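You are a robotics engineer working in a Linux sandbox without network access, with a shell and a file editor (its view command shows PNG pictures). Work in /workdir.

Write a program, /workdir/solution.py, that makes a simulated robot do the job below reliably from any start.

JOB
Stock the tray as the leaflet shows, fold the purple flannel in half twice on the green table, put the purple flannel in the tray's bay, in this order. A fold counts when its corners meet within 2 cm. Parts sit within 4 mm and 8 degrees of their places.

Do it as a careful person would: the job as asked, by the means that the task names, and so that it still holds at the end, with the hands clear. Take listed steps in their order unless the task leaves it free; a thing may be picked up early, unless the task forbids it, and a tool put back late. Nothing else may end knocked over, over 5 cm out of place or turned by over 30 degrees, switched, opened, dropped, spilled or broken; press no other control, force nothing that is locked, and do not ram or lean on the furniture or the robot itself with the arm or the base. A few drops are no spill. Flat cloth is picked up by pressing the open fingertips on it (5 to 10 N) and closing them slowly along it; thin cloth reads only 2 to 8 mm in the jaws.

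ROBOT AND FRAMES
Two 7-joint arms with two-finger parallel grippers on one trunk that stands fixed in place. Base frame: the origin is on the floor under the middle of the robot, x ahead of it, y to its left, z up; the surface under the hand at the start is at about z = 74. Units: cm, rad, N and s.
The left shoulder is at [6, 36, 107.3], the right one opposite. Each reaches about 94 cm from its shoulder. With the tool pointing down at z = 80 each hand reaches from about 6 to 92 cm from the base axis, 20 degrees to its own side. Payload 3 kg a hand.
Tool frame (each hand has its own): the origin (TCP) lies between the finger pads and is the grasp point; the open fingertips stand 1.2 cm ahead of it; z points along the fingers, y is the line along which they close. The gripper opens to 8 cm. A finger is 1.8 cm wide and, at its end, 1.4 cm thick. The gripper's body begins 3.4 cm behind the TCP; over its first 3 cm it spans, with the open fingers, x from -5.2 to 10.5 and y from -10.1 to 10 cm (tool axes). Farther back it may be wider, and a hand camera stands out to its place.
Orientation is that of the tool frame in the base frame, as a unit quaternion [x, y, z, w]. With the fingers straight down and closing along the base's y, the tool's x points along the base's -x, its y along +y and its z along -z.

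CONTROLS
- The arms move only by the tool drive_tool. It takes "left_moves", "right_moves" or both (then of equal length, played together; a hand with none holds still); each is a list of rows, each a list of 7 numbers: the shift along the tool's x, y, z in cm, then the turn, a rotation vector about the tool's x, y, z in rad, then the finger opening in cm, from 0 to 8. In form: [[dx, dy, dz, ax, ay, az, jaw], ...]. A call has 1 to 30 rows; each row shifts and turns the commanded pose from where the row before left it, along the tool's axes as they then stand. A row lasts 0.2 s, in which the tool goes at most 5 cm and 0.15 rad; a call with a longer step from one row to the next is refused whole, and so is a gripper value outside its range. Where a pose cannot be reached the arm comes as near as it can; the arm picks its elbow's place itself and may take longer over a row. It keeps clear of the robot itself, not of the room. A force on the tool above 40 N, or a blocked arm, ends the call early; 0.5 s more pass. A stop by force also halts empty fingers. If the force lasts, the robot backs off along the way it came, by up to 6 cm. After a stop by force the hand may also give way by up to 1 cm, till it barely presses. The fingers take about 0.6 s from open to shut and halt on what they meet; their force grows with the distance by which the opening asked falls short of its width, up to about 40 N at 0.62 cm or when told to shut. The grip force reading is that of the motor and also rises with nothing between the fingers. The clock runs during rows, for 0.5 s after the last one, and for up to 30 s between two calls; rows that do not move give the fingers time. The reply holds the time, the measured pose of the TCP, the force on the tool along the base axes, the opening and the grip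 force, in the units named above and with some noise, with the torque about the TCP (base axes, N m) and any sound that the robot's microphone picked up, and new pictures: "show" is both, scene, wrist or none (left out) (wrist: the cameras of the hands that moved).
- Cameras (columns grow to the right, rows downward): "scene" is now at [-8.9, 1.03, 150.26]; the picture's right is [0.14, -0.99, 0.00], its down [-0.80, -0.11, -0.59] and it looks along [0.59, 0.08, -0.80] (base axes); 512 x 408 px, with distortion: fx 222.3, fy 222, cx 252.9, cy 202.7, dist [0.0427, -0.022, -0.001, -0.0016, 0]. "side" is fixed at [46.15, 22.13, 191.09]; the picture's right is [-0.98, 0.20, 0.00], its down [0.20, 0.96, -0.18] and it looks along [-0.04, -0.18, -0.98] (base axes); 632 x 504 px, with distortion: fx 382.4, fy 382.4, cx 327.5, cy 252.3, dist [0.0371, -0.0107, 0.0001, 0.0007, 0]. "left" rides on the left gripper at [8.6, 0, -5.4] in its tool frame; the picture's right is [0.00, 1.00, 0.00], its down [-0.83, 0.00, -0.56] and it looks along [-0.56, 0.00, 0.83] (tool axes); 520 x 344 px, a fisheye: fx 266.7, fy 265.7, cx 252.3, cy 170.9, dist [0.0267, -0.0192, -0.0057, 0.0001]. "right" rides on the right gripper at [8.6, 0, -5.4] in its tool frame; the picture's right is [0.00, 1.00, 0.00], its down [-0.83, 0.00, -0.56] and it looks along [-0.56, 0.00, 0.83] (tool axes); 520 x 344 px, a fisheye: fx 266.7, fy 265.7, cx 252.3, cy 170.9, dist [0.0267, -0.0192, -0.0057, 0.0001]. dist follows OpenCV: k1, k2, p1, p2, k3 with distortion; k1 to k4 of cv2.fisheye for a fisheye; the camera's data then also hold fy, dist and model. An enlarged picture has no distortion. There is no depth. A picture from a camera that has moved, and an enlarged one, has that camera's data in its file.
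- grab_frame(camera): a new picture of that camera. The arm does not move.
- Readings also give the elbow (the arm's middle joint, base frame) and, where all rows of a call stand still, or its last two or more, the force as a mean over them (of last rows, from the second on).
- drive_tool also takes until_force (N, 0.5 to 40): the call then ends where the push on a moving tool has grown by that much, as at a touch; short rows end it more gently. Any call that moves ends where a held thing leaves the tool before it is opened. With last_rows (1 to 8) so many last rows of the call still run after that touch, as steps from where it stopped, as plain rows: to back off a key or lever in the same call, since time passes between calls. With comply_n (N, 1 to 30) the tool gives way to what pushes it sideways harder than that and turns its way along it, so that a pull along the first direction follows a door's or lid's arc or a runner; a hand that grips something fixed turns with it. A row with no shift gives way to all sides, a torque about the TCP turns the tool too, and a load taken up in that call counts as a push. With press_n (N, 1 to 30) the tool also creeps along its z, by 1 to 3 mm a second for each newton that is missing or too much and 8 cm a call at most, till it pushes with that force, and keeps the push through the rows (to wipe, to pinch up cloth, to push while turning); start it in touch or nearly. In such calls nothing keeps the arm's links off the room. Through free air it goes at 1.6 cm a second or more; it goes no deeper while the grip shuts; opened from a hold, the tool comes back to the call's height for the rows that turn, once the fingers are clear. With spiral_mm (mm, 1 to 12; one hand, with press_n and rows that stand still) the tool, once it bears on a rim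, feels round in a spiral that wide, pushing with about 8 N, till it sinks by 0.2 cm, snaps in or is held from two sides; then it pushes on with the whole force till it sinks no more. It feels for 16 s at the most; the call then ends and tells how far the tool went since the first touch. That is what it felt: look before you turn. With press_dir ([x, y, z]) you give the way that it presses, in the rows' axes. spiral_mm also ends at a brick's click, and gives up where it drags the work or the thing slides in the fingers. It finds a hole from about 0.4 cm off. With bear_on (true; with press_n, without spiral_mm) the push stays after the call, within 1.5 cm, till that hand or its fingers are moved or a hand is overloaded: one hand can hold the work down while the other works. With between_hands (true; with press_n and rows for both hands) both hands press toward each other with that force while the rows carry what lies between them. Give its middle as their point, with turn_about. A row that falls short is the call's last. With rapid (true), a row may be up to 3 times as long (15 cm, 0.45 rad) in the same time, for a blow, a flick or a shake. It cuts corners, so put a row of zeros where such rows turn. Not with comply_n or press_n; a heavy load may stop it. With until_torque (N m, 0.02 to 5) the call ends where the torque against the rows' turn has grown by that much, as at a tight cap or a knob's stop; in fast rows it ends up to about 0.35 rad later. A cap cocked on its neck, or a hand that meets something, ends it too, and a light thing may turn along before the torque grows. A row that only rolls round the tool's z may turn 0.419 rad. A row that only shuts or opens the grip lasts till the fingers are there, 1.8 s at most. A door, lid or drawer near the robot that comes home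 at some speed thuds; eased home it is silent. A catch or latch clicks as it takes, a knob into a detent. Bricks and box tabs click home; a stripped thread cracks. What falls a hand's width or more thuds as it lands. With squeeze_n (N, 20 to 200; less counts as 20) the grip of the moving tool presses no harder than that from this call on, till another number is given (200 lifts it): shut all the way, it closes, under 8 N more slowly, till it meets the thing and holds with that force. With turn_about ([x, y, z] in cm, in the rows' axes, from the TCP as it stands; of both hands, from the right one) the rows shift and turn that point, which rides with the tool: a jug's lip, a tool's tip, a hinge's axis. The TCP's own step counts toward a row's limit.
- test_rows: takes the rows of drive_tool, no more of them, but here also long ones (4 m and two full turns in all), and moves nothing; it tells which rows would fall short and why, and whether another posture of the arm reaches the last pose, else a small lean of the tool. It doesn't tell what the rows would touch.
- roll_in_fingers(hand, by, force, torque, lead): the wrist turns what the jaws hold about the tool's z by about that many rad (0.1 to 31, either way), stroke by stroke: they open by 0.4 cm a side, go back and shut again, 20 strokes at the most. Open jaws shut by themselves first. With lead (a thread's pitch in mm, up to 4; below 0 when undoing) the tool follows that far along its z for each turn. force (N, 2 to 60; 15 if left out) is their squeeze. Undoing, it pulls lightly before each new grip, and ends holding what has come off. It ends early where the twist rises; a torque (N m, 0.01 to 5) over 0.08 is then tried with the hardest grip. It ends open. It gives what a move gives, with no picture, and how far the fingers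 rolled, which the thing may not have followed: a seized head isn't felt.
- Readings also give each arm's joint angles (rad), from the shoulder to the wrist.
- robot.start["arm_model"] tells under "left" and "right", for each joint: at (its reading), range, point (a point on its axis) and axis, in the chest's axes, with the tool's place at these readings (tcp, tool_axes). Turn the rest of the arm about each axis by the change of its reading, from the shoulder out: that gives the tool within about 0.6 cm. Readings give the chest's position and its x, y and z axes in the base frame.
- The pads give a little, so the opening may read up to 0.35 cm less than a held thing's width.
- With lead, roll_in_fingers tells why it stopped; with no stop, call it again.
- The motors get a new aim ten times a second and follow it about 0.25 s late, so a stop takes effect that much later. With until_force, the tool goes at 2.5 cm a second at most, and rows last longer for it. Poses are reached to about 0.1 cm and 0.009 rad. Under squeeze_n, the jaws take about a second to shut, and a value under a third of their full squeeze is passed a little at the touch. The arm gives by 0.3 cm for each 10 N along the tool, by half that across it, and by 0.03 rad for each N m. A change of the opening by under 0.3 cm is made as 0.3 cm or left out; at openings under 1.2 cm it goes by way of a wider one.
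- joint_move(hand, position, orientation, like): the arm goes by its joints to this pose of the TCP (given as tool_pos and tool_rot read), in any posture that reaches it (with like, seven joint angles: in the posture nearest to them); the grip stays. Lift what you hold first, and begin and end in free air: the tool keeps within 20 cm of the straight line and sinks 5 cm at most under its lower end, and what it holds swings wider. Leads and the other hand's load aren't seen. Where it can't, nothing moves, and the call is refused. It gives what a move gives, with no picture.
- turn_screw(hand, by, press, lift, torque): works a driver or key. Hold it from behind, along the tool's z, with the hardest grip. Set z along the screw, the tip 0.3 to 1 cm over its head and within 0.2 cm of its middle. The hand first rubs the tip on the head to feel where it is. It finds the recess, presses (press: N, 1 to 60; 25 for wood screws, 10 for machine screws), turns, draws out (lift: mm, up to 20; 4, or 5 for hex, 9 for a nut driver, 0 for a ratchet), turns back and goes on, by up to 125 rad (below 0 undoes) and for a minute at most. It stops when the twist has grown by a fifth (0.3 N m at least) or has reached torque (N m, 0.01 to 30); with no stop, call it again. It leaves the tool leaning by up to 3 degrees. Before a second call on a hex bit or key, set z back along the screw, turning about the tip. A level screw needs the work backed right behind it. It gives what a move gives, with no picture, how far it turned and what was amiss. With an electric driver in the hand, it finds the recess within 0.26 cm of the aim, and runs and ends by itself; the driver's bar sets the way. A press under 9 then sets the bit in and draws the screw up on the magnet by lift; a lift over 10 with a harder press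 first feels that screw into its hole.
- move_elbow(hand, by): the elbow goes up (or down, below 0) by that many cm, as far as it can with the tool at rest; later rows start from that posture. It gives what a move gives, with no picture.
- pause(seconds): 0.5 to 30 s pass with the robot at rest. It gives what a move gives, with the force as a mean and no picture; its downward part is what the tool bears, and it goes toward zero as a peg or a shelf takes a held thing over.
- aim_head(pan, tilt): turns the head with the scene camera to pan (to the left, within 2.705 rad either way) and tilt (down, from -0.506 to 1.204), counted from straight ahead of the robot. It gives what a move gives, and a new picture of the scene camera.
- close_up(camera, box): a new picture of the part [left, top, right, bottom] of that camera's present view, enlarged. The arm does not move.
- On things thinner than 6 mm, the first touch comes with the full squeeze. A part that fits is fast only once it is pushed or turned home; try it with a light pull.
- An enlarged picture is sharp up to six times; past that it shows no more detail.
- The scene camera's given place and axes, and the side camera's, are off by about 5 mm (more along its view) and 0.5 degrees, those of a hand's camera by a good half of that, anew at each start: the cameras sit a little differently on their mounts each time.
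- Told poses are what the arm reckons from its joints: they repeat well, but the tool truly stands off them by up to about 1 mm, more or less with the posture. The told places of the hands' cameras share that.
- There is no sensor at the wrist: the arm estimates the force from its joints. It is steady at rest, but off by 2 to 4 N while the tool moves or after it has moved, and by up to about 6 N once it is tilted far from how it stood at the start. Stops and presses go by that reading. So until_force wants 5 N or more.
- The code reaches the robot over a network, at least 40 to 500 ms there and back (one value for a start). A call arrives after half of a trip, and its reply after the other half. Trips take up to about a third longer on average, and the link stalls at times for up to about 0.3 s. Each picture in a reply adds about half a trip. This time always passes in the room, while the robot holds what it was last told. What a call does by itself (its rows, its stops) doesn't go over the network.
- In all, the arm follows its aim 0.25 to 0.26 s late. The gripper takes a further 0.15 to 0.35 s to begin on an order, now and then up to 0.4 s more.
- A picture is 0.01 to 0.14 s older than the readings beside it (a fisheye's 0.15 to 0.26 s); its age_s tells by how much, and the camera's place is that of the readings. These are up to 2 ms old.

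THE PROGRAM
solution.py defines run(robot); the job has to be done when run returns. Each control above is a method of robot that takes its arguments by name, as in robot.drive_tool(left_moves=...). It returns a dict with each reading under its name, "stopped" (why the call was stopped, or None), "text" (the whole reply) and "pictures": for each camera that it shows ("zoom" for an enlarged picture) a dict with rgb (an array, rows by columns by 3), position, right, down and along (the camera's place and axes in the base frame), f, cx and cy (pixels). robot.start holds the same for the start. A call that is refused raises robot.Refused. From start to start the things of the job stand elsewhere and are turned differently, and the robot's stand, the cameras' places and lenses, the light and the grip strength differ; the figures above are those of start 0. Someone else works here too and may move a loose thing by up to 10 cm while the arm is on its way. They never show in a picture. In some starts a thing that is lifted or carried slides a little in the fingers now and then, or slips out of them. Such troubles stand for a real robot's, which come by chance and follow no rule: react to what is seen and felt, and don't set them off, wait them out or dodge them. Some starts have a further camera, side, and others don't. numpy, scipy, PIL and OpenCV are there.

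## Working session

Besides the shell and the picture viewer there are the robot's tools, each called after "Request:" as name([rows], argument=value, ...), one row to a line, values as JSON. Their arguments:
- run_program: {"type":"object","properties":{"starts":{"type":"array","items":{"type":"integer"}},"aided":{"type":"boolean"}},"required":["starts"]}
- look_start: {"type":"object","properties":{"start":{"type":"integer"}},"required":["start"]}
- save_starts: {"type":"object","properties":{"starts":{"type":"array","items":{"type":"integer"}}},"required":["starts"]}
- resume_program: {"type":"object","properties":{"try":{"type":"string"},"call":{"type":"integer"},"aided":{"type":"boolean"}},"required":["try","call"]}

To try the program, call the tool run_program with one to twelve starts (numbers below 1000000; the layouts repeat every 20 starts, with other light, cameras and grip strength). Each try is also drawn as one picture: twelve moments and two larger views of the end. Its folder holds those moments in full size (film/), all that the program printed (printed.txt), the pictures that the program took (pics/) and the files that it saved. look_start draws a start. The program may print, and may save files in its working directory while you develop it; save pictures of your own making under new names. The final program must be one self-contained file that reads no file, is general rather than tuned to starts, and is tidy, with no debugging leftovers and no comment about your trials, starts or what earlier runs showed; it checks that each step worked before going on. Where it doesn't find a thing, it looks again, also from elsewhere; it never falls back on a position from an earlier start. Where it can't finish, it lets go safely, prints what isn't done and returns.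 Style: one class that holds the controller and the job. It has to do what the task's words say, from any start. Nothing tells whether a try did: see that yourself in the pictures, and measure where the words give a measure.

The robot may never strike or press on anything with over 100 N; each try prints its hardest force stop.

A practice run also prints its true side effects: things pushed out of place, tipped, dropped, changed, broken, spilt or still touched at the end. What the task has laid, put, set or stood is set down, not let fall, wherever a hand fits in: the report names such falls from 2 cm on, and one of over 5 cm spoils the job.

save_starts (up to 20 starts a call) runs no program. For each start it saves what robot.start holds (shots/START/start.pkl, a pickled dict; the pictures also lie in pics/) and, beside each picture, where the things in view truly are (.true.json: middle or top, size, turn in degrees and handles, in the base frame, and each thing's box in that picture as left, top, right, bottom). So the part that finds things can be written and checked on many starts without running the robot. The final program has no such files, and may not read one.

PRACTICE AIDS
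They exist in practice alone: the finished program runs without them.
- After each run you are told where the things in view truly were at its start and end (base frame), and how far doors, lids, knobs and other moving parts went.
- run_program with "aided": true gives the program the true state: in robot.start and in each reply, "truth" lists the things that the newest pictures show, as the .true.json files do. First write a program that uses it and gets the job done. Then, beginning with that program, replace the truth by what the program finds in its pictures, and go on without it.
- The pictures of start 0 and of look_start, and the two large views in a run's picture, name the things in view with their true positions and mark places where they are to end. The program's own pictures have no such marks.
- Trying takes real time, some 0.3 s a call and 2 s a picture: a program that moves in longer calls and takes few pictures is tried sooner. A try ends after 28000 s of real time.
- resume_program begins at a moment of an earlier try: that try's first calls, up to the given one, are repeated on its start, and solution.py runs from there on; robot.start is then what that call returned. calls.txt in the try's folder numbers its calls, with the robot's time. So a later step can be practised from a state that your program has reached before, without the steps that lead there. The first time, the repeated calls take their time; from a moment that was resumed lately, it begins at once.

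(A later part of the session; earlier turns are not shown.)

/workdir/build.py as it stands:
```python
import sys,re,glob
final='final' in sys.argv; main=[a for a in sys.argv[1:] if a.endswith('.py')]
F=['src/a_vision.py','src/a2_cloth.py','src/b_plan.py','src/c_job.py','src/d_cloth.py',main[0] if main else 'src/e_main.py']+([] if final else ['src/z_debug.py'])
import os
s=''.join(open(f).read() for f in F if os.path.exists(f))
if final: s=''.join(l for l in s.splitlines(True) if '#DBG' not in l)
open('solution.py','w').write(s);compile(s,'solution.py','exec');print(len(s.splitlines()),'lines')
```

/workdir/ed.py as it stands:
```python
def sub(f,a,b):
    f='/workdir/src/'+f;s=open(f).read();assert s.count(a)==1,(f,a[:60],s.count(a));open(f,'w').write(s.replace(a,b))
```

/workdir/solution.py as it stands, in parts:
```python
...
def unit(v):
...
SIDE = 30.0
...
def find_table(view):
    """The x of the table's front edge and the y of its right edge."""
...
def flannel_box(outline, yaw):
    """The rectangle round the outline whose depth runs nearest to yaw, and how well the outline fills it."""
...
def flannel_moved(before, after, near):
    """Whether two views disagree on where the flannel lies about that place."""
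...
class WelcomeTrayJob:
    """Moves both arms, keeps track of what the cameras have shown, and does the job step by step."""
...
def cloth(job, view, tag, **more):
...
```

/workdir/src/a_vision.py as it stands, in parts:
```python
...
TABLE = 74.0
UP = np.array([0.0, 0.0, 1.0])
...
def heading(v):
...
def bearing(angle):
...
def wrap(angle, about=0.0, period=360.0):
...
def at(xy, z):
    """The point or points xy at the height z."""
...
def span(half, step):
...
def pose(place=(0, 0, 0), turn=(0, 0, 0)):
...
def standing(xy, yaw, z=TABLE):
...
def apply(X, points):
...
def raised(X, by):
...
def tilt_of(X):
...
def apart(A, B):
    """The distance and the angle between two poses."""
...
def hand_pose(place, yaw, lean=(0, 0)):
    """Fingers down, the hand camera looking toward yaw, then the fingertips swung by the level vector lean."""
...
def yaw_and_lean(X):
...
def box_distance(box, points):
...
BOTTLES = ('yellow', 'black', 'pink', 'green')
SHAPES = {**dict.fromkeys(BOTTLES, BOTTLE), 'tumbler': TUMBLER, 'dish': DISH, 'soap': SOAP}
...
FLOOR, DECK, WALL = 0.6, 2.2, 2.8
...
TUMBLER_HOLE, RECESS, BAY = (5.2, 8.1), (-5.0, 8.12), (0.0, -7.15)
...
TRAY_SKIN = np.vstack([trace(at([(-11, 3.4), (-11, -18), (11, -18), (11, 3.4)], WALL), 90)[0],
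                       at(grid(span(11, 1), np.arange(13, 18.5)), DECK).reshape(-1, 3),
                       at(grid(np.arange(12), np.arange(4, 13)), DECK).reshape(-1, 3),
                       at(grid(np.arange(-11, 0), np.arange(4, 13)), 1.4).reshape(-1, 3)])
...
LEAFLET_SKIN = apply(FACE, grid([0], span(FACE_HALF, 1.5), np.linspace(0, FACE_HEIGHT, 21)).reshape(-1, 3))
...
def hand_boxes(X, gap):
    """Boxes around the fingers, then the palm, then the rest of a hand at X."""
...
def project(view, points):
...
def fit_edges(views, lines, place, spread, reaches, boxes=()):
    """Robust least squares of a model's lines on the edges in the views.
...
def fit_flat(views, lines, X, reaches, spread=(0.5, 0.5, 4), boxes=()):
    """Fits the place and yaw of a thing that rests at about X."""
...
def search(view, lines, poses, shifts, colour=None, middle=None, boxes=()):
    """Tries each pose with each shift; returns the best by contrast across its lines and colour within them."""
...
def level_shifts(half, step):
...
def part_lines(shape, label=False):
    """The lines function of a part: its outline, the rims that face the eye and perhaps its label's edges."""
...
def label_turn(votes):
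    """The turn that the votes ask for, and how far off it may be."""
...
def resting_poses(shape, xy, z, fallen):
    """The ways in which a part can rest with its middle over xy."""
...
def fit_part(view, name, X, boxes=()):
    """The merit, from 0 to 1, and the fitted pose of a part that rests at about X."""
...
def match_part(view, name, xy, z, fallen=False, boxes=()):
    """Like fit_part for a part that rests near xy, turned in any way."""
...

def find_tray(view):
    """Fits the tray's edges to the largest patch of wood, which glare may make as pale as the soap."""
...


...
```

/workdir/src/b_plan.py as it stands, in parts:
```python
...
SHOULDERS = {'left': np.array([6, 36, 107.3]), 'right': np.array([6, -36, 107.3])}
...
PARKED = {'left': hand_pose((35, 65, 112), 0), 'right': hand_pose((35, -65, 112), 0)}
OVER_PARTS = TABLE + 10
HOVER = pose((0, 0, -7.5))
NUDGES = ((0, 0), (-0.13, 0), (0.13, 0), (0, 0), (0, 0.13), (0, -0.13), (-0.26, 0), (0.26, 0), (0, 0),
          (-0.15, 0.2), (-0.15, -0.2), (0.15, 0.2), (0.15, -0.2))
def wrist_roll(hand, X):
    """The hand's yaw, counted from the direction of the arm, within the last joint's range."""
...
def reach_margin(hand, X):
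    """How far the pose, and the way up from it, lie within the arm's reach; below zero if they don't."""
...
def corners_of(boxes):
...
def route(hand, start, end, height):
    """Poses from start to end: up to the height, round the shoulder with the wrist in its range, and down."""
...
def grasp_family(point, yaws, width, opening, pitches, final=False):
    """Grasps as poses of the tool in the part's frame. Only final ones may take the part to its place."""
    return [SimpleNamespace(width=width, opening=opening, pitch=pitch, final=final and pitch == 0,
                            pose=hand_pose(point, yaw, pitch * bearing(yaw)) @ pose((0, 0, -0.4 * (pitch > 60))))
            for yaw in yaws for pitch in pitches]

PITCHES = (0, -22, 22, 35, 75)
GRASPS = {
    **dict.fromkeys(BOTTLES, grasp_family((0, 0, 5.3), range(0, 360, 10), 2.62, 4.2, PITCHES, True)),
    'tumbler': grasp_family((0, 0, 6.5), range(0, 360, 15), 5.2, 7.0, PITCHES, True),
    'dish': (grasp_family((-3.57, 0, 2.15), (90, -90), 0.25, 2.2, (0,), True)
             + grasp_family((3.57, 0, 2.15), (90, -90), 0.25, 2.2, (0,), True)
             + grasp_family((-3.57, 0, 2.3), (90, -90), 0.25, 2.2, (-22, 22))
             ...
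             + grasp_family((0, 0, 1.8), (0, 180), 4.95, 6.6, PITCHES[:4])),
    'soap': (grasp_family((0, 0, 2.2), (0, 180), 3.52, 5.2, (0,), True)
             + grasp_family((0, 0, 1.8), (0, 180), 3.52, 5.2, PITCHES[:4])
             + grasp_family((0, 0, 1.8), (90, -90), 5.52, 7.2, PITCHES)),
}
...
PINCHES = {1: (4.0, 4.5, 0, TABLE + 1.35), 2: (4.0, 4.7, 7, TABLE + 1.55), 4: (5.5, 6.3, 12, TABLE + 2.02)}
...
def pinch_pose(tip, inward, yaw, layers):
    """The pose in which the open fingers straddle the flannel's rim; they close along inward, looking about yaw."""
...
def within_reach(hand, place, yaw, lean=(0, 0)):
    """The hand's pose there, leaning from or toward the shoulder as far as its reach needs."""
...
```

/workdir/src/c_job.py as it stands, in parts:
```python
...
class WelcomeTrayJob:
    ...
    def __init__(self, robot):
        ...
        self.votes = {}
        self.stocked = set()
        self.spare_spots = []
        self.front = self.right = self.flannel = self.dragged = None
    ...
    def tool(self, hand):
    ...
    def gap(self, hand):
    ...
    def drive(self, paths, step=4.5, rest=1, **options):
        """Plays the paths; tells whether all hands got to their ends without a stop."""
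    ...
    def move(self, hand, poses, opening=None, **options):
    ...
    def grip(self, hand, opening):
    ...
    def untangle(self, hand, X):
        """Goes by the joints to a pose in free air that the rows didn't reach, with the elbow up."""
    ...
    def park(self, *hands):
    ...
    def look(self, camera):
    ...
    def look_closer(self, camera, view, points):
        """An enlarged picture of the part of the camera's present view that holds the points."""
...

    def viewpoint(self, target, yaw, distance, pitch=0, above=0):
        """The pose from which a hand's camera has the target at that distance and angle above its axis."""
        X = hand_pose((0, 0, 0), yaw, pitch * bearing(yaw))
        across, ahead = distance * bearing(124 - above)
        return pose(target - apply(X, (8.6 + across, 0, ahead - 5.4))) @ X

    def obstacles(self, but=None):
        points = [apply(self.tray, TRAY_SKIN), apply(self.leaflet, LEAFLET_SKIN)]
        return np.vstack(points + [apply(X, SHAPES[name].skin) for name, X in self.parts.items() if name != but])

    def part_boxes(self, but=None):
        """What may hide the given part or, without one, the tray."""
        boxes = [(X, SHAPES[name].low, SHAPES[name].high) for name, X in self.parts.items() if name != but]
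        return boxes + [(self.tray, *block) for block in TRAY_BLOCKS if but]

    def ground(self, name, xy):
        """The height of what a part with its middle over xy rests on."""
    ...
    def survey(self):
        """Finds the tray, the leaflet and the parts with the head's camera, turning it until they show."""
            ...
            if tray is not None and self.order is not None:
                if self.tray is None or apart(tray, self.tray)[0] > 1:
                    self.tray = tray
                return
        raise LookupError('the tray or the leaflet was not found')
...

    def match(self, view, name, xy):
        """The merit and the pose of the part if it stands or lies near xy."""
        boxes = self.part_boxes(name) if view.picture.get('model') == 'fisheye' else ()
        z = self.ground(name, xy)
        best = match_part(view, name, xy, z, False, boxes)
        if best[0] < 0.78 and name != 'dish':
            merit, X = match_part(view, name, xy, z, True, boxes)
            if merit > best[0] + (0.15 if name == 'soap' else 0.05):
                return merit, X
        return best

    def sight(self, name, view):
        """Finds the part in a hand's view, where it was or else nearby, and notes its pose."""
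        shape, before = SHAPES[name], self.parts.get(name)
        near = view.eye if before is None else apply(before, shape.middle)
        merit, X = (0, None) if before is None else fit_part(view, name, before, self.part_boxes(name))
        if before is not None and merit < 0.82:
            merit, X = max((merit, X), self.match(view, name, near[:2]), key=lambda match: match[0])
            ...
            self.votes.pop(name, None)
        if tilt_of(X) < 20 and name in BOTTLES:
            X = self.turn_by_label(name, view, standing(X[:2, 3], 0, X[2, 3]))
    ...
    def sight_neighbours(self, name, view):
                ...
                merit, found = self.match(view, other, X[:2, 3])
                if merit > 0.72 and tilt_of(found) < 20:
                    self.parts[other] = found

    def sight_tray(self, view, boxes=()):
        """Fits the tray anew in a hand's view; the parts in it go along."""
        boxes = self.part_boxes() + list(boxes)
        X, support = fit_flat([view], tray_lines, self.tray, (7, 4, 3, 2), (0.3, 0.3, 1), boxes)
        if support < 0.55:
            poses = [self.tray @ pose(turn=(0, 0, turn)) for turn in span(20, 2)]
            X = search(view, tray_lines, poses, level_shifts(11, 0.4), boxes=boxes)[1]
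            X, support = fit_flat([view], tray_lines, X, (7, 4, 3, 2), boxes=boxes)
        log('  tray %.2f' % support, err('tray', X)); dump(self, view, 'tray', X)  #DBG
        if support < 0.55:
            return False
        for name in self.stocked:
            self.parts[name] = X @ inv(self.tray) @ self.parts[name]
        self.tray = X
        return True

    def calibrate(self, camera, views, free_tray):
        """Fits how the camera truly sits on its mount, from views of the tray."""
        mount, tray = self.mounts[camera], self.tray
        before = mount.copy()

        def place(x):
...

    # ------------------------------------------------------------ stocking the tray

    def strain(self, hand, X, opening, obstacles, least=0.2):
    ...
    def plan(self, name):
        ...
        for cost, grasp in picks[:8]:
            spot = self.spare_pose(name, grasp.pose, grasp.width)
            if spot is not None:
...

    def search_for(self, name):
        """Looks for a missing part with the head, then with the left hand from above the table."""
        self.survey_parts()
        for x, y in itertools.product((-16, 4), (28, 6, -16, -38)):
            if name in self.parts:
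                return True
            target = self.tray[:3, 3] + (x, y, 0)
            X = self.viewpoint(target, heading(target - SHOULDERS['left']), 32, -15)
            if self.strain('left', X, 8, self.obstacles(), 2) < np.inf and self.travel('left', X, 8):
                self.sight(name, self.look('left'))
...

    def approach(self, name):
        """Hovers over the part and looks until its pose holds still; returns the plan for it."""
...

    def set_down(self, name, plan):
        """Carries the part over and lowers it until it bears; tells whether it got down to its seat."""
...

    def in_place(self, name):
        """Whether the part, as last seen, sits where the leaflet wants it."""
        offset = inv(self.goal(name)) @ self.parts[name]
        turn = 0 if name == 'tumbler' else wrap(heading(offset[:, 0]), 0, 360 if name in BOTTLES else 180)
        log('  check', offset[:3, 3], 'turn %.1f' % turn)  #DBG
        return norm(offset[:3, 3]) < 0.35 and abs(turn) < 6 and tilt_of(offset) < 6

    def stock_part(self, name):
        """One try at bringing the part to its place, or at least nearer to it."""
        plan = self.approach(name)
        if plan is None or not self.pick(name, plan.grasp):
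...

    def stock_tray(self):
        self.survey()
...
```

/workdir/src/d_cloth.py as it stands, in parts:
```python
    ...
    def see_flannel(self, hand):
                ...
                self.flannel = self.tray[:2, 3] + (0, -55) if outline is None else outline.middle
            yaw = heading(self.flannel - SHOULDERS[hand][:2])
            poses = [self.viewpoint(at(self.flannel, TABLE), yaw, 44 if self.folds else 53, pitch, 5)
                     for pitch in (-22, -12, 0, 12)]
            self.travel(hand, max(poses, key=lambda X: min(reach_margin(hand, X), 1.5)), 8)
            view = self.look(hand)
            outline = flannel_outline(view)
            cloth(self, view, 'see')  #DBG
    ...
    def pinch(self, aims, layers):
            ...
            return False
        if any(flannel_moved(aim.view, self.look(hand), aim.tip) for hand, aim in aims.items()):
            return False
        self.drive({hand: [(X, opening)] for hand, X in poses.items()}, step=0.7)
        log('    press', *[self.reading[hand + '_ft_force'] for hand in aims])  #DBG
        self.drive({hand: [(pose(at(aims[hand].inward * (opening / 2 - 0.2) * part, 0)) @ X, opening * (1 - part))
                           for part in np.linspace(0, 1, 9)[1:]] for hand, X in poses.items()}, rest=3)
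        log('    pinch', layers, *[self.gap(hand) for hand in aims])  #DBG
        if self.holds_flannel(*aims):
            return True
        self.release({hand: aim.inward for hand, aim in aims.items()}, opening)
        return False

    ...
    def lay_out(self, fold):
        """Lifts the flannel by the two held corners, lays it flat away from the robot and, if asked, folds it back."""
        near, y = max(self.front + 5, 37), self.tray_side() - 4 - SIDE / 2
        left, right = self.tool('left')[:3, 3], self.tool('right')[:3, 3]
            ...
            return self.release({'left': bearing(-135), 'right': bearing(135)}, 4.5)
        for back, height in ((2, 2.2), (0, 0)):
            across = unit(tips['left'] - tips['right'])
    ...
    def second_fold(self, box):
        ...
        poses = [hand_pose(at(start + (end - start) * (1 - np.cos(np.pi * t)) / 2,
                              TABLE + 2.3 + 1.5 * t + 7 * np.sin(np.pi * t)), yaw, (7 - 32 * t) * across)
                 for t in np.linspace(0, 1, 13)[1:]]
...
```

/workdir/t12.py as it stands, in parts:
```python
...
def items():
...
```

```bash
cd /workdir; cp -r src src_bak1; python3 - <<'E'
from ed import sub
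import re
# ---- vision
sub('a_vision.py','''def find_tray(view):''','''def match_leaning(view, name, resting, z, boxes=()):
    """Like match_part for a part that has one end on the level z and the other propped up."""
    shape = SHAPES[name]
    lines, middle, poses = part_lines(shape), apply(resting, shape.middle), []
    for yaw, way, lean in itertools.product(span(20, 10), range(0, 360, 45), (16, 32)):
        X = pose(middle, at(lean * bearing(way), 0)) @ pose(turn=(0, 0, yaw)) @ pose(-middle) @ resting
        poses.append(raised(X, z - apply(X, np.vstack(shape.pieces))[:, 2].min()))
    start = search(view, lines, poses, level_shifts(2.1, 0.3), name, shape.middle, boxes)[1]
    middle = apply(start, shape.middle)

    def place(x):
        return pose(middle + x[:3], x[3:]) @ pose(-middle) @ start

    X = place(fit_edges([view], lines, place, (0.4, 0.4, 0.2, 6, 6, 6), (6, 5, 4, 3, 2), boxes)[0])
    return fit_part(view, name, X, boxes)


def find_tray(view):''')
# ---- plan
sub('b_plan.py','''OVER_PARTS = TABLE + 10
''','''OVER_PARTS = TABLE + 10
UPRIGHT = 8
''')
sub('b_plan.py',"-0.4 * (pitch > 60)","-0.4 * (abs(pitch) > 60)")
sub('b_plan.py','''PITCHES = (0, -22, 22, 35, 75)''','''def hand_at(X, grasp):
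    """The hand's pose for a grasp of the part at X. The jaws stay level and right a leaning part as they shut."""
    Y = X @ grasp.pose
    return Y @ pose(turn=(-np.degrees(np.arctan(Y[2, 1] / (Y[2, 2] - 1e-9))), 0, 0))


PITCHES = (0, -22, 22, 35, -68, -78, -90, 90)''')
sub('b_plan.py',"grasp_family((0, 0, 2.2), (0, 180), 3.52, 5.2, (0,), True)","grasp_family((0, 0, 2.9), (0, 180), 3.52, 5.2, (0,), True)")
sub('b_plan.py',"grasp_family((0, 0, 1.8), (90, -90), 5.52, 7.2, PITCHES)),","grasp_family((0, 0, 1.8), (90, -90), 5.52, 7.2, PITCHES[:4])\n             + grasp_family((0, 0, 1.2), (90, -90), 5.52, 7.2, (-68, -78, -90, 90, 125))),")
# ---- job
s=open('src/c_job.py').read()
def method(name,new):
    global s
    m=re.search(r'    def %s\(.*?(?=\n    def |\n    # ---|\Z)'%name,s,re.S);assert m,name
    s=s[:m.start()]+(new.strip('\n')+'\n' if new else '')+s[m.end()+(0 if new else 1):]
method('reaches','')
method('way_to','''
    def way_to(self, hand, end):
        """A route on which the hand passes over all the things."""
        start = self.tool(hand)
        body = corners_of(hand_boxes(np.eye(4), 8))
        height = OVER_PARTS - min((body @ X[2, :3]).min() for X in route(hand, start, end, 0))
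        for extra in (0, 5, 10, 15, 20):
            poses = route(hand, start, end, height + extra)
            if self.leaflet is None or min(box_distance(box, apply(self.leaflet, LEAFLET_SKIN)).min()
                                           for X in poses[:-1] for box in hand_boxes(X, 8)[-3:]) > 1:
                break
        return poses
''')
method('travel','''
    def travel(self, hand, end, opening=None):
        poses = self.way_to(hand, end)
        opening = self.jaw[hand] if opening is None else opening
        if self.drive({hand: [(poses[0], self.jaw[hand])] + [(X, opening) for X in poses[1:]]}, rest=2):
            return True
        if self.reading['stopped']:
            return False
        self.untangle(hand, poses[-2])
        return self.move(hand, [end], opening, rest=2)

    def carry(self, shape, held, end):
        """Brings the part in the left hand to the end pose, a little above whatever lies under its way."""
        obstacles, poses = self.obstacles(), route('left', self.tool('left'), end @ inv(held), 0)
        floor = TABLE + 2 if len(self.parts) == len(SHAPES) - 1 else OVER_PARTS
        heights = []
        for X in poses[:-1]:
            boxes = hand_boxes(X, self.gap('left')) + [(X @ held, shape.low, shape.high)]
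            near = np.vstack([obstacles[norm(obstacles[:, :2] - X[:2, 3], axis=1) < 26], (0, 0, 0)])
            lifts = floor - corners_of(boxes)[:, 2].min() + np.arange(14)
            heights.append(X[2, 3] + next((lift for lift in lifts if min(
                box_distance(box, near - lift * UP).min() for box in boxes) > 1.6), lifts[-1]))
        heights = np.maximum(maximum_filter1d(heights, 3), [self.tool('left')[2, 3]] + [0] * (len(heights) - 1))
        over = [raised(X, z - X[2, 3]) for X, z in zip(poses, heights)]
        if not self.move('left', over + poses[-1:], step=3.5, rest=2) and not self.reading['stopped']:
            self.move('left', [raised(self.tool('left'), 15)])
            self.untangle('left', raised(poses[-1], 15))
            self.move('left', poses[-1:], rest=2)
''')
method('viewpoint','''
    def viewpoint(self, target, yaw, distance, pitch=0, above=0):
        """The pose from which a hand's camera has the target at that distance and angle above its axis."""
        X = hand_pose((0, 0, 0), yaw, pitch * bearing(yaw))
        across, ahead = distance * bearing(124 - above)
        return pose(target - apply(X, (8.6 + across, 0, ahead - 5.4))) @ X

    def look_down(self, hand, target, distance, turn=0, above=0):
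        """Views the target as steeply as the hand's reach allows."""
        yaw = heading(target - SHOULDERS[hand]) + turn
        poses = [self.viewpoint(target, yaw, distance, pitch, above) for pitch in (-22, -12, 0, 12)]
        self.travel(hand, max(poses, key=lambda X: min(reach_margin(hand, X), 1.5)), 8)
        return self.look(hand)
''')
method('match','''
    def match(self, view, name, xy):
        """The merit and the pose of the part if it stands, lies or leans near xy."""
        close = view.picture.get('model') == 'fisheye'
        boxes, z = self.part_boxes(name) if close else (), self.ground(name, xy)
        merit, X = match_part(view, name, xy, z, False, boxes)
        if merit < 0.78 and name != 'dish':
            fallen = match_part(view, name, xy, z, True, boxes)
            if fallen[0] > merit + (0.15 if name == 'soap' else 0.05):
                merit, X = fallen
        if close and 0.4 < merit < 0.85 and (abs(apply(inv(self.tray), at(xy, 0))[:2]) < (15, 22)).all():
            low = min(self.ground(name, xy + 2.5 * bearing(way)) for way in range(0, 360, 90))
            leaning = match_leaning(view, name, X, low, boxes)
            if leaning[0] > max(merit + 0.07, 0.75) and tilt_of(leaning[1]) > UPRIGHT + 2:
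                return leaning
        return merit, X
''')
s=s.replace('tilt_of(X) < 20','tilt_of(X) < UPRIGHT').replace('tilt_of(found) < 20','tilt_of(found) < UPRIGHT')
s=s.replace("        if before is not None and merit < 0.82:","        if before is not None and merit < 0.85:")
method('sight_tray','''
    def sight_tray(self, view, boxes=()):
        """Fits the tray anew in a hand's view; the parts in it go along."""
        boxes = self.part_boxes() + list(boxes)
        X, support = fit_flat([view], tray_lines, self.tray, (7, 4, 3, 2), (0.3, 0.3, 1), boxes)
        for turns, shifts in ((span(4, 1), level_shifts(2, 0.15)), (span(20, 2), level_shifts(11, 0.4))):
            if support < 0.8:
                poses = [self.tray @ pose(turn=(0, 0, turn)) for turn in turns]
                start = search(view, tray_lines, poses, shifts, 'wood', (0, 0, DECK), boxes)[1]
                found = fit_flat([view], tray_lines, start, (7, 4, 3, 2), boxes=boxes)
                X, support = found if found[1] > support + 0.1 else (X, support)
        log('  tray %.2f' % support, err('tray', X)); dump(self, view, 'tray', X)  #DBG
        if support > 0.63:
            self.move_tray(X)
        return support > 0.63

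    def move_tray(self, X):
        for name in self.stocked & set(self.parts):
            self.parts[name] = X @ inv(self.tray) @ self.parts[name]
        self.tray = X
''')
s=s.replace('''                if self.tray is None or apart(tray, self.tray)[0] > 1:
                    self.tray = tray
''','''                if self.tray is None or apart(tray, self.tray)[0] > 1.5:
                    self.move_tray(tray)
''')
s=s.replace('''    # ------------------------------------------------------------ stocking the tray
''','''    def calibrate_head(self):
        """Brings the head's camera into line with where the left hand has seen the tray."""
        view = self.look_closer('scene', self.look('scene'), apply(self.tray, TRAY_SKIN * 1.3))
        seen = search(view, tray_lines, [self.tray], level_shifts(4, 0.15))[1]
        right, down = project(view, seen[:3, 3]) - project(view, self.tray[:3, 3])
        self.mounts['scene'][3:5] += np.degrees((-down, right)) / view.picture['f']
        self.calibrate('scene', [view], False)

    # ------------------------------------------------------------ stocking the tray
''')
method('plan','''
    def picks(self, name):
        """The grasps that the left hand can make of the part as it rests now, as (cost, grasp), cheapest first."""
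        X, obstacles, picks = self.parts[name], self.obstacles(name), []
        for grasp in GRASPS[name]:
            if tilt_of(X @ grasp.pose) > 140 and (grasp.width > 1 or tilt_of(X) < UPRIGHT):
                Y = hand_at(X, grasp)
                cost = self.strain('left', Y, grasp.opening, obstacles) + abs(grasp.pitch) / 60
                cost += 10 * abs((X @ grasp.pose)[2, 1]) + abs(wrist_roll('left', Y) + 20) / 400
                picks.append((cost + min(apart(self.tool('left'), Y)[1], 30) / 150, grasp))
        return sorted((pick for pick in picks if pick[0] < np.inf), key=lambda pick: pick[0])

    def plan(self, name, aside):
        """A grasp that takes the part to its place or else to a spare spot, where it can be gripped anew."""
        picks, options = self.picks(name), []
        finals = [pick for pick in picks if pick[1].final and not aside and tilt_of(self.parts[name]) < UPRIGHT]
        turns = range(0, 360, 30) if name == 'tumbler' else (0,) if name in BOTTLES else (0, 180)
        obstacles = self.obstacles(name) if SHAPES[name].round else self.obstacles(name, loose=True)
        for (cost, grasp), turn in itertools.product(finals[:4 if name == 'tumbler' else None], turns):
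            end = self.release_pose(name, turn) @ grasp.pose
            yaw = abs(yaw_and_lean(inv(self.tray) @ end)[0])
            # A label that is seen from a little to the side shows one of its edges sharply.
            off = abs(yaw - 35) + 50 * (yaw < 20) if name in BOTTLES else yaw if name == 'tumbler' else 0
            if off < 90:
                cost += self.strain('left', end, grasp.width + 1, obstacles, 0.1) + off / 50
                options.append(SimpleNamespace(cost=cost, grasp=grasp, turn=turn, spot=None))
        if all(option.cost == np.inf for option in options):
            for cost, grasp in picks[:6]:
                cost_there, spot = self.spare_pose(name, grasp)
                options.append(SimpleNamespace(cost=cost + cost_there, grasp=grasp, turn=None, spot=spot))
        return min((option for option in options if option.cost < np.inf), key=lambda option: option.cost, default=None)
''')
method('spare_pose','''
    def spare_pose(self, name, grasp):
        """The cost and the pose for standing the part on a free spot or, failing that, for laying it there."""
        shape, obstacles, options = SHAPES[name], self.obstacles(name), [(np.inf, None)]
        attitudes = [(0, np.eye(4))]
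        if shape.round:
            attitudes.append((20, resting_poses(shape, (0, 0), 0, True)[0]))
        elif name == 'soap':
            attitudes += [(2, pose((0, 0, 0.9), (lean, 0, 0))) for lean in (-35, 35)]
        spots = [(0, apply(self.tray, at(BAY, FLOOR)))] + [(1, spot) for spot in self.spare_spots]
        spots = [spot for spot in spots if norm(obstacles[:, :2] - spot[1][:2], axis=1).min() > 7]
        for (off_bay, spot), (price, attitude), yaw in itertools.product(spots[:6], attitudes, range(0, 360, 30)):
            X, way = standing(spot, yaw, spot[2]) @ attitude, heading(spot - SHOULDERS['left'])
            if tilt_of(X) > 80:
                cost = 5 * (not off_bay) + abs(wrap(heading(-X[:2, 2]) - way)) / 45
            else:
                cost = off_bay + abs(wrap(yaw_and_lean(X @ grasp.pose)[0] - way)) / 90
            if price + cost < options[-1][0] and tilt_of(X @ grasp.pose) > 95:
                cost += price + self.strain('left', X @ grasp.pose, grasp.width + 1.5, obstacles, 0.5)
                options += [(cost, X)] * int(cost < options[-1][0])
        return options[-1]
''')
method('obstacles','''
    def obstacles(self, but=None, loose=False):
        """Points all over the things on the table; with loose, not those of the tray and what is stocked in it."""
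        points = [apply(self.leaflet, LEAFLET_SKIN)] + [apply(self.tray, TRAY_SKIN)] * (not loose)
        return np.vstack(points + [apply(X, SHAPES[name].skin) for name, X in self.parts.items()
                                   if name != but and not (loose and name in self.stocked)])
''')
method('search_for','''
    def search_for(self, name):
        """Looks for a missing part with the head, then with the left hand from above the table."""
        self.survey_parts()
        for x, y in itertools.product((-16, 4), (28, 6, -16, -38)):
            if name not in self.parts:
                self.sight(name, self.look_down('left', self.tray[:3, 3] + (x, y, 0), 34))
        return name in self.parts
''')
method('approach','''
    def approach(self, name, aside):
        """Hovers over the part and looks until its pose holds still; returns the plan for it."""
        turns = [-50, 0]
        for attempt in range(8):
            if name not in self.parts and not self.search_for(name):
                return None
            if name in BOTTLES and name not in self.votes and tilt_of(self.parts[name]) < UPRIGHT:
                place = self.parts[name][:3, 3]
                self.parts[name] = standing(place, heading(SHOULDERS['left'] - place), place[2])
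            before, plan = self.parts[name], self.plan(name, aside)
            if plan is not None:
                log('  plan', 'cost %.1f pitch %d' % (plan.cost, plan.grasp.pitch), 'yaw %.0f' % yaw_and_lean(before @ plan.grasp.pose)[0], 'spot %s tilt %.0f' % (plan.spot[:3, 3], tilt_of(plan.spot)) if plan.spot is not None else 'place yaw %.0f' % yaw_and_lean(self.release_pose(name, plan.turn) @ plan.grasp.pose)[0])  #DBG
                self.travel('left', hand_at(before, plan.grasp) @ HOVER, plan.grasp.opening)
                view = self.look('left')
            elif turns:
                log('  no plan')  #DBG
                view = self.look_down('left', apply(before, SHAPES[name].middle), 26, turns.pop())
            else:
                return None
            if not self.sight(name, view):
                del self.parts[name]
                continue
            self.sight_neighbours(name, view)
            if plan is not None and (plan.spot is None or attempt > 0):
                X = hand_at(self.parts[name], plan.grasp)
                far, angle = apart(self.tool('left'), X @ HOVER)
                if (far < 1.5 and angle < 15 and (plan.spot is not None or tilt_of(self.parts[name]) < UPRIGHT)
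                        and self.strain('left', X, plan.grasp.opening, self.obstacles(name)) < np.inf):
                    return plan
        return None
''')
method('pick','''
    def pick(self, name, plan):
        """Lowers the open hand round the part, sees that it rests as planned, and shuts the jaws."""
        grasp, before = plan.grasp, self.parts[name]
        X = hand_at(before, grasp)
        self.move('left', [X @ pose((0, 0, -5.5))], rest=0)
        if self.move('left', [X], step=1, until_force=9):
            view = self.look('left')
            merit, found = self.in_hand(name, view, inv(X) @ before)
            turn = doubt = 0
            if merit > 0.45 and name in self.votes and plan.spot is None:
                self.votes[name] /= 2
                place = at((self.tool('left') @ found)[:2, 3], before[2, 3])
                self.parts[name] = self.turn_by_label(name, view, pose(place))
                turn, doubt = heading((inv(before) @ self.parts[name])[:2, 0]), label_turn(self.votes[name])[1]
                log('  label turn %.0f doubt %.0f' % (turn, doubt), err(name, self.parts[name]))  #DBG
            if merit > 0.45 and (abs(turn) < 18 and doubt < 12 or self.tries[name] > 2):
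                self.grip('left', 0)
                log('  grip', self.gap('left'), self.reading['left_grip_force'])  #DBG
                if self.holds(grasp):
                    plan.held = inv(grasp.pose) @ pose(turn=(0, 0, turn))
                    return True
                self.grip('left', grasp.opening)
        self.move('left', [X @ HOVER])
        return False
''')
method('set_down','''
    def seat(self, name, plan):
        """The pose at which the part is let go, and how deep that lies under the rim that it has to pass."""
        if plan.spot is not None:
            return plan.spot, 0
        return self.release_pose(name, plan.turn), {'soap': 0, 'dish': 0.8}.get(name, DECK - FLOOR)

    def line_up(self, name, plan):
        """Carries the part over its seat and looks at both; tells whether it is still held."""
        shape = SHAPES[name]
        for _ in range(3):
            seat, depth = self.seat(name, plan)
            end = raised(seat, depth + 3)
            if apart(self.tool('left') @ plan.held, end)[0] > 3:
                self.carry(shape, plan.held, end)
            else:
                self.move('left', [end @ inv(plan.held)], rest=2)
            if not self.holds(plan.grasp):
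                log('  LOST', self.gap('left'))  #DBG
                return False
            view = self.look('left')
            merit, found = self.in_hand(name, view, plan.held)
            plan.held = found if merit > 0.5 else plan.held
            load = [(self.tool('left') @ plan.held, shape.low, shape.high)]
            if plan.spot is None and not self.sight_tray(view, load):
                self.move('left', [raised(self.tool('left'), 12)], rest=2)
                self.sight_tray(self.look('left'))
            if apart(self.tool('left') @ plan.held, raised(self.seat(name, plan)[0], depth + 3))[0] < 2:
                break
        return True

    def set_down(self, name, plan):
        """Lowers the part until it bears, a little aside where it meets a rim; tells whether it got to its seat."""
        self.parts.pop(name, None)
        for nudge in NUDGES:
            if not (self.line_up(name, plan) if nudge == (0, 0) else self.holds(plan.grasp)):
                return False
            seat, depth = self.seat(name, plan)
            X = seat @ inv(plan.held)
            X = pose(X[:3, :3] @ at(nudge, 0) * (1, 1, 0)) @ X
            dished = name == 'soap' and plan.spot is None
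            self.move('left', [raised(X, depth + 0.7)], step=2)
            self.move('left', [raised(X, 0 if dished else -0.35 if depth else -0.8)], step=0.25, until_force=6)
            above = self.tool('left')[2, 3] - X[2, 3]
            log('  down', nudge, 'above %.2f' % above, self.reading['left_ft_force'])  #DBG
            if above < 0.4 or depth == 0:
                self.parts[name] = self.goal(name) if dished else seat
                return self.holds(plan.grasp)
            self.move('left', [raised(self.tool('left'), 0.8)], step=1, rest=2)
        return False
''')
method('in_place','''
    def in_place(self, name):
        """Whether the part, as last seen, sits in its place. From above, a label's turn shows only roughly."""
        offset = inv(self.goal(name)) @ self.parts[name]
        turn = 0 if name == 'tumbler' else wrap(heading(offset[:, 0]), 0, 360 if name in BOTTLES else 180)
        doubt = 10 + label_turn(self.votes[name])[1] if name in self.votes else 0
        log('  check', offset[:3, 3], 'turn %.1f doubt %.0f' % (turn, doubt))  #DBG
        return (norm(offset[:3, 3]) < (0.7 if name == 'soap' else 0.4) and abs(turn) < 8 + doubt
                and tilt_of(offset) < UPRIGHT)
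''')
method('stock_part','''
    def stock_part(self, name, aside=False):
        """One try at bringing the part to its place, or at least nearer to it."""
        self.tries[name] += 1
        plan = self.approach(name, aside)
        if plan is None and not aside and self.tries[name] > 1:
            self.make_room(name)
        if plan is None or not self.pick(name, plan):
            return False
        if not self.set_down(name, plan) and self.holds(plan.grasp):
            plan.spot = self.spare_pose(name, plan.grasp)[1]
            if plan.spot is not None:
                self.set_down(name, plan)
        self.let_go(plan.grasp.width)
        self.votes.pop(name, None)
        if name in self.parts and (name == 'soap' or abs(plan.grasp.pitch) > 60):
            view = self.look_down('left', self.parts[name][:3, 3], 22)
        else:
            view = self.look('left')
        if name in self.parts and plan.spot is None:
            self.sight_tray(view)
        if not self.sight(name, view):
            self.parts.pop(name, None)
            return False
        return self.in_place(name)

    def make_room(self, name):
        """Sets aside the nearest loose part that may keep the hand from this one."""
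        gaps = {other: apart(X, self.parts[name])[0] for other, X in self.parts.items()
                if name in self.parts and other != name and other not in self.stocked}
        if gaps and min(gaps.values()) < 12:
            self.stock_part(min(gaps, key=gaps.get), aside=True)
''')
method('stock_tray','''
    def set_up(self):
        """Finds the things and learns how the head's and the left hand's camera sit."""
        stations = ((-55, 22, 0), (0, 30, -15), (0, 18, 0), (55, 22, 0))
        for target in ((0, 11, DECK), (-3, 6, DECK)):
            self.survey()
            if self.calibrate_hand('left', target, stations):
                break
        self.park()
        self.calibrate_head()
        self.survey_parts()

    def stock_tray(self):
        """Takes the leaflet's steps in their order, with several tries for each part."""
        for step in (self.order, ['tumbler'], ['dish'], ['soap']):
            for name in list(step) * 7:
                if name not in self.stocked and (name != 'soap' or 'dish' in self.stocked):
                    log(name, 't', self.reading['t'])  #DBG
                    if self.stock_part(name):
                        self.stocked.add(name)
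''')
s=s.replace("        self.stocked = set()\n","        self.tries = dict.fromkeys(SHAPES, 0)\n        self.stocked = set()\n")
open('src/c_job.py','w').write(s)
E
python3 build.py; grep -n "load=\|way_to\|spare_pose\|self.viewpoint" src/*.py
```

```text
1736 lines
src/c_job.py:75:    def way_to(self, hand, end):
src/c_job.py:88:        poses = self.way_to(hand, end)
src/c_job.py:164:        poses = [self.viewpoint(target, yaw, distance, pitch, above) for pitch in (-22, -12, 0, 12)]
src/c_job.py:338:            X = self.viewpoint(apply(self.tray, target), *station)
src/c_job.py:410:                cost_there, spot = self.spare_pose(name, grasp)
src/c_job.py:414:    def spare_pose(self, name, grasp):
src/c_job.py:592:            plan.spot = self.spare_pose(name, plan.grasp)[1]
src/d_cloth.py:12:            poses = [self.viewpoint(at(self.flannel, TABLE), yaw, 44 if self.folds else 53, pitch, 5)
```

```bash
cd /workdir; python3 - <<'E'
from ed import sub
sub('b_plan.py',"(-68, -78, -90, 90, 125)","(-68, -78, 55)")
sub('d_cloth.py','''            yaw = heading(self.flannel - SHOULDERS[hand][:2])
            poses = [self.viewpoint(at(self.flannel, TABLE), yaw, 44 if self.folds else 53, pitch, 5)
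                     for pitch in (-22, -12, 0, 12)]
            self.travel(hand, max(poses, key=lambda X: min(reach_margin(hand, X), 1.5)), 8)
            view = self.look(hand)
''','''            view = self.look_down(hand, at(self.flannel, TABLE), 44 if self.folds else 53, above=5)
''')
sub('d_cloth.py','''        self.drive({hand: [(X, opening)] for hand, X in poses.items()}, step=0.7)
        log('    press', *[self.reading[hand + '_ft_force'] for hand in aims])  #DBG
''','''        self.drive({hand: [(X, opening)] for hand, X in poses.items()}, step=0.7)
        log('    press', *[self.reading[hand + '_ft_force'] for hand in aims])  #DBG
        for hand in aims:
            if self.reading[hand + '_ft_force'][2] > 12:
                poses[hand] = raised(poses[hand], 0.45)
        if any(self.reading[hand + '_ft_force'][2] > 12 for hand in aims):
            self.drive({hand: [(X, opening)] for hand, X in poses.items()}, step=0.7)
            log('    eased', *[self.reading[hand + '_ft_force'] for hand in aims])  #DBG
''')
sub('d_cloth.py','''        for back, height in ((2, 2.2), (0, 0)):''','''        self.finish_fold(tips)

    def finish_fold(self, tips):
        """Lays the two held corners on the two that lie at tips."""
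        for back, height in ((2, 2.2), (0, 0)):''')
sub('d_cloth.py',"(7 - 32 * t)","(7 - 26 * t)")
sub('d_cloth.py',"self.tray_side() - 4 - SIDE / 2","self.tray_side() - 5 - SIDE / 2")
E
cat > m_exp.py <<'E'

    def truth(self, hand='right'):
        view = self.look(hand); cloth(self, view, 'exp')
        return np.array(TRUTH['purple flannel']['own_corners'])

    def exp_finish(self, tips):
        rng = self.rng; self.cycle += 1; last = self.cycle >= 7
        h, span_, roll, mode = rng.choice([2.1, 2.8, 3.5]), rng.choice([24.2, 24.9, 25.6]), rng.choice([-15, 0, 20]), rng.choice(list('ACDE'))
        if last: h, span_, roll, mode = 2.8, 24.9, 0, 'A'
        under = 0 if last else 6.5
        across = unit(tips['left'] - tips['right']); along = across[::-1] * (1, -1)
        mid = (tips['left'] + tips['right']) / 2 + (2.9 + under) * along + 0.7 * across
        inward = {'left': unit(along - across), 'right': unit(along + across)}
        def poses(back, up): return {hand: [(within_reach(hand, at(mid + back * along + side * span_ / 2 * across, TABLE + h + up), heading(along) - side * 135, -roll * inward[hand]), 0.0)] for hand, side in (('left', 1), ('right', -1))}
        self.drive(poses(2, 2.2), step=1.5, rest=2)
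        A = self.truth()
        self.drive(poses(0, 0), step=1.5, rest=2)
        B = self.truth(); T = {hand: self.tool(hand) for hand in inward}; gaps = [self.gap(hand) for hand in inward]
        def go(steps, **k): self.drive({hand: [(pose(at(-inward[hand] * out, up)) @ T[hand], op) for out, up, op in steps] for hand in inward}, step=3, **k)
        if mode == 'A':
            go([(0, 0, 1.4)] * 3); go([(o / 2 - 0.7, 0, o) for o in (2, 2.6, 3.2, 3.8, 4.4, 5, 5, 5)] + [(1.8, 9, 5)])
        elif mode == 'C':
            go([(0, 0, o) for o in (1.4, 1.4, 1.4, 2, 3, 4, 5, 6, 7, 7, 7, 7)] + [(0, 9, 7)])
        elif mode == 'D':
            go([(0, 0, 7.5)] * 3); go([(0, 9, 7.5)])
        else:
            go([(0, 0, 1.4)] * 3); go([(0, 0.4 * i, 1.4 + i) for i in range(1, 7)] + [(0, 2.4, 7.4)] * 2 + [(0, 9, 7.4)])
        E = self.truth()
        out = []
        for hand, side in (('left', 1), ('right', -1)):
            p = T[hand][:3, 3]; t = norm(A - p - at(2 * along, 2.2), axis=1).argmin(); b = norm(A[:, :2] - tips[hand], axis=1) + 99 * (np.arange(4) == t); b = b.argmin()
            M = np.array([[*along, 0], [*(side * across), 0], [0, 0, 1]])
            out += [*(M @ (B[t] - p)), *(M @ (E[t] - p))[:2], E[t, 2] - TABLE, *(M @ (E[b] - A[b]))[:2], *(M @ (A[b] - at(tips[hand], 0)))[:2]]
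            self.free[hand] = b
        log('REL', mode, h, span_, roll, int(last), *gaps, *np.round(out, 2))
        self.folds, self.fold_yaw, self.flannel = 1, heading(along), mid + 4.5 * along
        self.E = E

    def exp_carry(self, k):
        rng = self.rng
        outline = self.see_flannel('left'); C = np.array(TRUTH['purple flannel']['own_corners'])
        box = flannel_box(outline, self.fold_yaw); along, across = box.axes
        if abs(box.size - 16).max() > 3: return False
        corner = box.middle - box.size[0] / 2 * along + box.size[1] / 2 * across
        mode = rng.choice(['corner', 'corner', 'near', 'loose']); bite = rng.choice([5.5, 6.5]) if mode == 'corner' else 5.5; rise = rng.choice([0, 1.2])
        tip, inward = {'corner': (corner, unit(along - across)), 'near': (corner - 3 * across, along), 'loose': (corner + 3 * along, -across)}[mode]
        PINCHES[4] = (bite, bite + 0.8, 12, TABLE + 2.02 + (bite - 5.5) * 0.1)
        yaw = heading(inward) - 90 if mode != 'loose' else heading(along)
        view, _ = self.hover_over('left', tip, inward, yaw, 4)
        if not self.pinch({'left': SimpleNamespace(tip=tip, inward=inward, yaw=yaw, view=view)}, 4): return True
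        start = self.tool('left'); gap = self.gap('left'); p0 = start[:2, 3]
        far = corner + 15.5 * (along - across); way = unit(far - p0); L = norm(far - p0)
        turn = -heading(along); R = pose(turn=(0, 0, turn))[:2, :2]
        goal = (self.tray[:2, 3] + BAY + (-7.8, 7.8) if k == 4 else self.home) + R @ (p0 - corner); way2 = R @ way; zf = 0.6 * (k == 4)
        yaw = yaw_and_lean(start)[0]
        lifted = [raised(start, 2), within_reach('left', at(p0 + 0.35 * L * way, TABLE + 0.6 * L), yaw), within_reach('left', at(p0 + 0.8 * L * way, TABLE + L + 6), yaw)]
        laying = [within_reach('left', at(goal + x * L * way2, TABLE + zf + z), yaw + turn) for x, z in ((1, L + 6), (1, L + 1.5), (0.6, 0.68 * L + 1.5), (0.25, 0.35 * L + 1.5), (0, 3.6))]
        self.move('left', lifted + laying[:1], step=2, rest=4); H = self.truth('left') - self.tool('left')[:3, 3]
        self.move('left', laying[1:], step=1.5, rest=2); f = self.reading['left_ft_force']
        self.grip('left', 2.0)
        self.release({'left': R @ inward}, 6.5, still=0.7, rise=rise + 0.6 * (k == 4))
        E = self.truth('left')
        def spread(C): return norm(C[:, None, :2] - C[None, :, :2], axis=-1).max()
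        o = np.argsort(C[:, 2])
        log('CARRY', k, mode, bite, rise, 'gap', gap, 'before %.2f hang %.2f after %.2f' % (spread(C), norm(H[:, None] - H[None], axis=-1).max(), spread(E)), 'land', E[:, :2].mean(0) - (goal - R @ (p0 - corner)), 'moves', *((E - E.mean(0))[o, :2] - (C - C.mean(0))[o, :2] @ R.T).round(1), 'F', f[2])
        self.fold_yaw = 0; self.flannel = goal + 5 * way2
        return True

    def do(self):
        self.set_up(); self.stock_tray(); self.park(); self.scene = self.look('scene'); final(self)
        self.rng = np.random.default_rng(int(self.scene.rgb.sum())); self.cycle = 0; self.free = {}
        self.finish_fold = self.exp_finish
        self.front, self.right = find_table(self.scene)
        self.calibrate_hand('right', (-3, -9, DECK), ((55, 22, 0), (20, 24, 0), (90, 32, 0), (60, 36, -12)))
        for _ in range(20):
            if self.reading['t'] > 850: return
            if self.cycle >= 7 and self.folds: break
            if self.folds:
                E = self.E; self.folds = 0; aims = {}
                across = unit(E[self.free['left'], :2] - E[self.free['right'], :2]); along = across[::-1] * (1, -1)
                for hand, side in (('left', 1), ('right', -1)):
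                    inward = unit(along - side * across)
                    aims[hand] = SimpleNamespace(tip=E[self.free[hand], :2] - 0.3 * inward, inward=inward, yaw=heading(-side * across), view=None)
                self.drive({h: [(raised(pinch_pose(a.tip, a.inward, a.yaw, 1), 8), 4.5)] for h, a in aims.items()})
                if self.pinch(aims, 1): self.lay_out(True)
                if not self.folds: self.park('left')
                continue
            self.park('left'); outline = self.see_flannel('right')
            log('state', self.folds, 't', self.reading['t'], 'area %.0f' % outline.area)
            self.spread_step(outline)
            if self.folds:
                self.travel('left', within_reach('left', at(self.E[self.free['left']], TABLE + 14), -135), 4.5)
        self.park('left')
        self.second_fold(flannel_box(self.see_flannel('right'), self.fold_yaw))
        self.park('right'); self.home = np.array([max(self.front + 6, 38), self.tray_side() - 6])
        for k in range(5):
            if self.folds != 2 or not self.exp_carry(k): break
        self.see_flannel('left')


def run(robot):
    WelcomeTrayJob(robot).do()
E
python3 - <<'E'
from ed import sub
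sub('d_cloth.py',"if any(flannel_moved(aim.view, self.look(hand), aim.tip) for hand, aim in aims.items()):","if any(aim.view and flannel_moved(aim.view, self.look(hand), aim.tip) for hand, aim in aims.items()):")
E
python3 build.py m_exp.py; python3 - <<'E'
# offline smoke test of the planner
import numpy as np,os,time
os.chdir('/workdir/v');exec(open('../solution.py').read())
class R: start={'left_tool_pos':[40,30,95],'left_tool_rot':[0,1,0,0],'left_finger_gap':8}
j=WelcomeTrayJob(R());j.tray=standing((60,22),0);j.leaflet=standing((78,22),0);j.order=list(BOTTLES)
j.spare_spots=[np.array([41,y,74.]) for y in (-15,-6,3,12,21)]
for name in ('pink','tumbler','soap'):
  for xy,z in (((42,0),74),((60,15),74.6),((55,19),74.6)):
    for X in resting_poses(SHAPES[name],xy,z,True)[::5]:
        j.parts={name:X};t=time.time();p=j.plan(name,False)
        print(name,xy,'%4.0f'%heading(X[:2,2]),p and (p.grasp.pitch,round(p.cost,1),p.spot[:2,3].round(),round(tilt_of(p.spot))),'%.1fs'%(time.time()-t),end=' | ')
    print()
E
```

```text
1835 lines
pink (42, 0)    0 (90, np.float64(22.6), array([ 43., -18.]), 90) 0.2s | pink (42, 0)   60 (-90, np.float64(22.5), array([ 43., -18.]), 90) 0.2s | pink (42, 0)  120 (-68, np.float64(3.4), array([60., 15.]), 0) 0.2s | pink (42, 0)  180 (-68, np.float64(3.1), array([60., 15.]), 0) 0.2s | pink (42, 0) -120 (-68, np.float64(7.3), array([60., 15.]), 0) 0.1s | pink (42, 0)  -60 (-68, np.float64(4.5), array([60., 15.]), 0) 0.2s | 
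pink (60, 15)    0 (-78, np.float64(4.6), array([41.,  3.]), 0) 0.2s | pink (60, 15)   60 (-78, np.float64(4.5), array([41.,  3.]), 0) 0.2s | pink (60, 15)  120 (-78, np.float64(4.4), array([41.,  3.]), 0) 0.3s | pink (60, 15)  180 (-78, np.float64(4.2), array([41.,  3.]), 0) 0.2s | pink (60, 15) -120 (-78, np.float64(4.7), array([41.,  3.]), 0) 0.2s | pink (60, 15)  -60 (90, np.float64(22.6), array([ 43., -18.]), 90) 0.2s | 
pink (55, 19)    0 (-68, np.float64(4.0), array([60., 15.]), 0) 0.2s | pink (55, 19)   60 (-78, np.float64(4.7), array([41.,  3.]), 0) 0.2s | pink (55, 19)  120 (-78, np.float64(4.9), array([41.,  3.]), 0) 0.2s | pink (55, 19)  180 (-68, np.float64(3.7), array([60., 15.]), 0) 0.2s | pink (55, 19) -120 (-78, np.float64(5.4), array([41.,  3.]), 0) 0.2s | pink (55, 19)  -60 (90, np.float64(22.8), array([ 43., -18.]), 90) 0.2s | 
tumbler (42, 0)    0 (-78, np.float64(4.0), array([60., 15.]), 0) 0.1s | tumbler (42, 0)   60 (-78, np.float64(3.8), array([60., 15.]), 0) 0.1s | tumbler (42, 0)  120 (-68, np.float64(3.2), array([60., 15.]), 0) 0.1s | tumbler (42, 0)  180 (-68, np.float64(3.0), array([60., 15.]), 0) 0.1s | tumbler (42, 0) -120 (-68, np.float64(6.6), array([60., 15.]), 0) 0.2s | tumbler (42, 0)  -60 (-68, np.float64(4.3), array([60., 15.]), 0) 0.1s | 
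tumbler (60, 15)    0 (-68, np.float64(3.6), array([60., 15.]), 0) 0.2s | tumbler (60, 15)   60 (-78, np.float64(3.7), array([60., 15.]), 0) 0.2s | tumbler (60, 15)  120 (-78, np.float64(3.6), array([60., 15.]), 0) 0.1s | tumbler (60, 15)  180 (-68, np.float64(3.3), array([60., 15.]), 0) 0.2s | tumbler (60, 15) -120 (-78, np.float64(4.0), array([60., 15.]), 0) 0.2s | tumbler (60, 15)  -60 (90, np.float64(22.6), array([ 43., -18.]), 90) 0.1s | 
tumbler (55, 19)    0 (-68, np.float64(4.1), array([60., 15.]), 0) 0.1s | tumbler (55, 19)   60 (-68, np.float64(4.4), array([60., 15.]), 0) 0.1s | tumbler (55, 19)  120 (-68, np.float64(8.5), array([60., 15.]), 0) 0.1s | tumbler (55, 19)  180 (-68, np.float64(3.6), array([60., 15.]), 0) 0.1s | tumbler (55, 19) -120 (-78, np.float64(7.5), array([60., 15.]), 0) 0.1s | tumbler (55, 19)  -60 (90, np.float64(22.8), array([ 43., -18.]), 90) 0.1s | 
soap (42, 0)  -90 (55, np.float64(4.8), array([ 41., -15.]), 35) 0.0s | soap (42, 0)  -40 (-68, np.float64(5.4), array([60., 15.]), 35) 0.1s | soap (42, 0)   10 (55, np.float64(5.4), array([ 41., -15.]), 35) 0.1s | soap (42, 0)   60 (-78, np.float64(5.8), array([60., 15.]), 35) 0.0s | 
soap (60, 15)  -90 (55, np.float64(5.0), array([ 41., -15.]), 35) 0.0s | soap (60, 15)  -40 (55, np.float64(5.2), array([ 41., -15.]), 35) 0.0s | soap (60, 15)   10 (55, np.float64(5.4), array([ 41., -15.]), 35) 0.1s | soap (60, 15)   60 (55, np.float64(5.5), array([ 41., -15.]), 35) 0.1s | 
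soap (55, 19)  -90 (55, np.float64(8.3), array([ 41., -15.]), 35) 0.0s | soap (55, 19)  -40 (55, np.float64(5.2), array([ 41., -15.]), 35) 0.0s | soap (55, 19)   10 (55, np.float64(7.0), array([ 41., -15.]), 35) 0.1s | soap (55, 19)   60 (-78, np.float64(6.4), array([60., 15.]), 35) 0.0s | 
```

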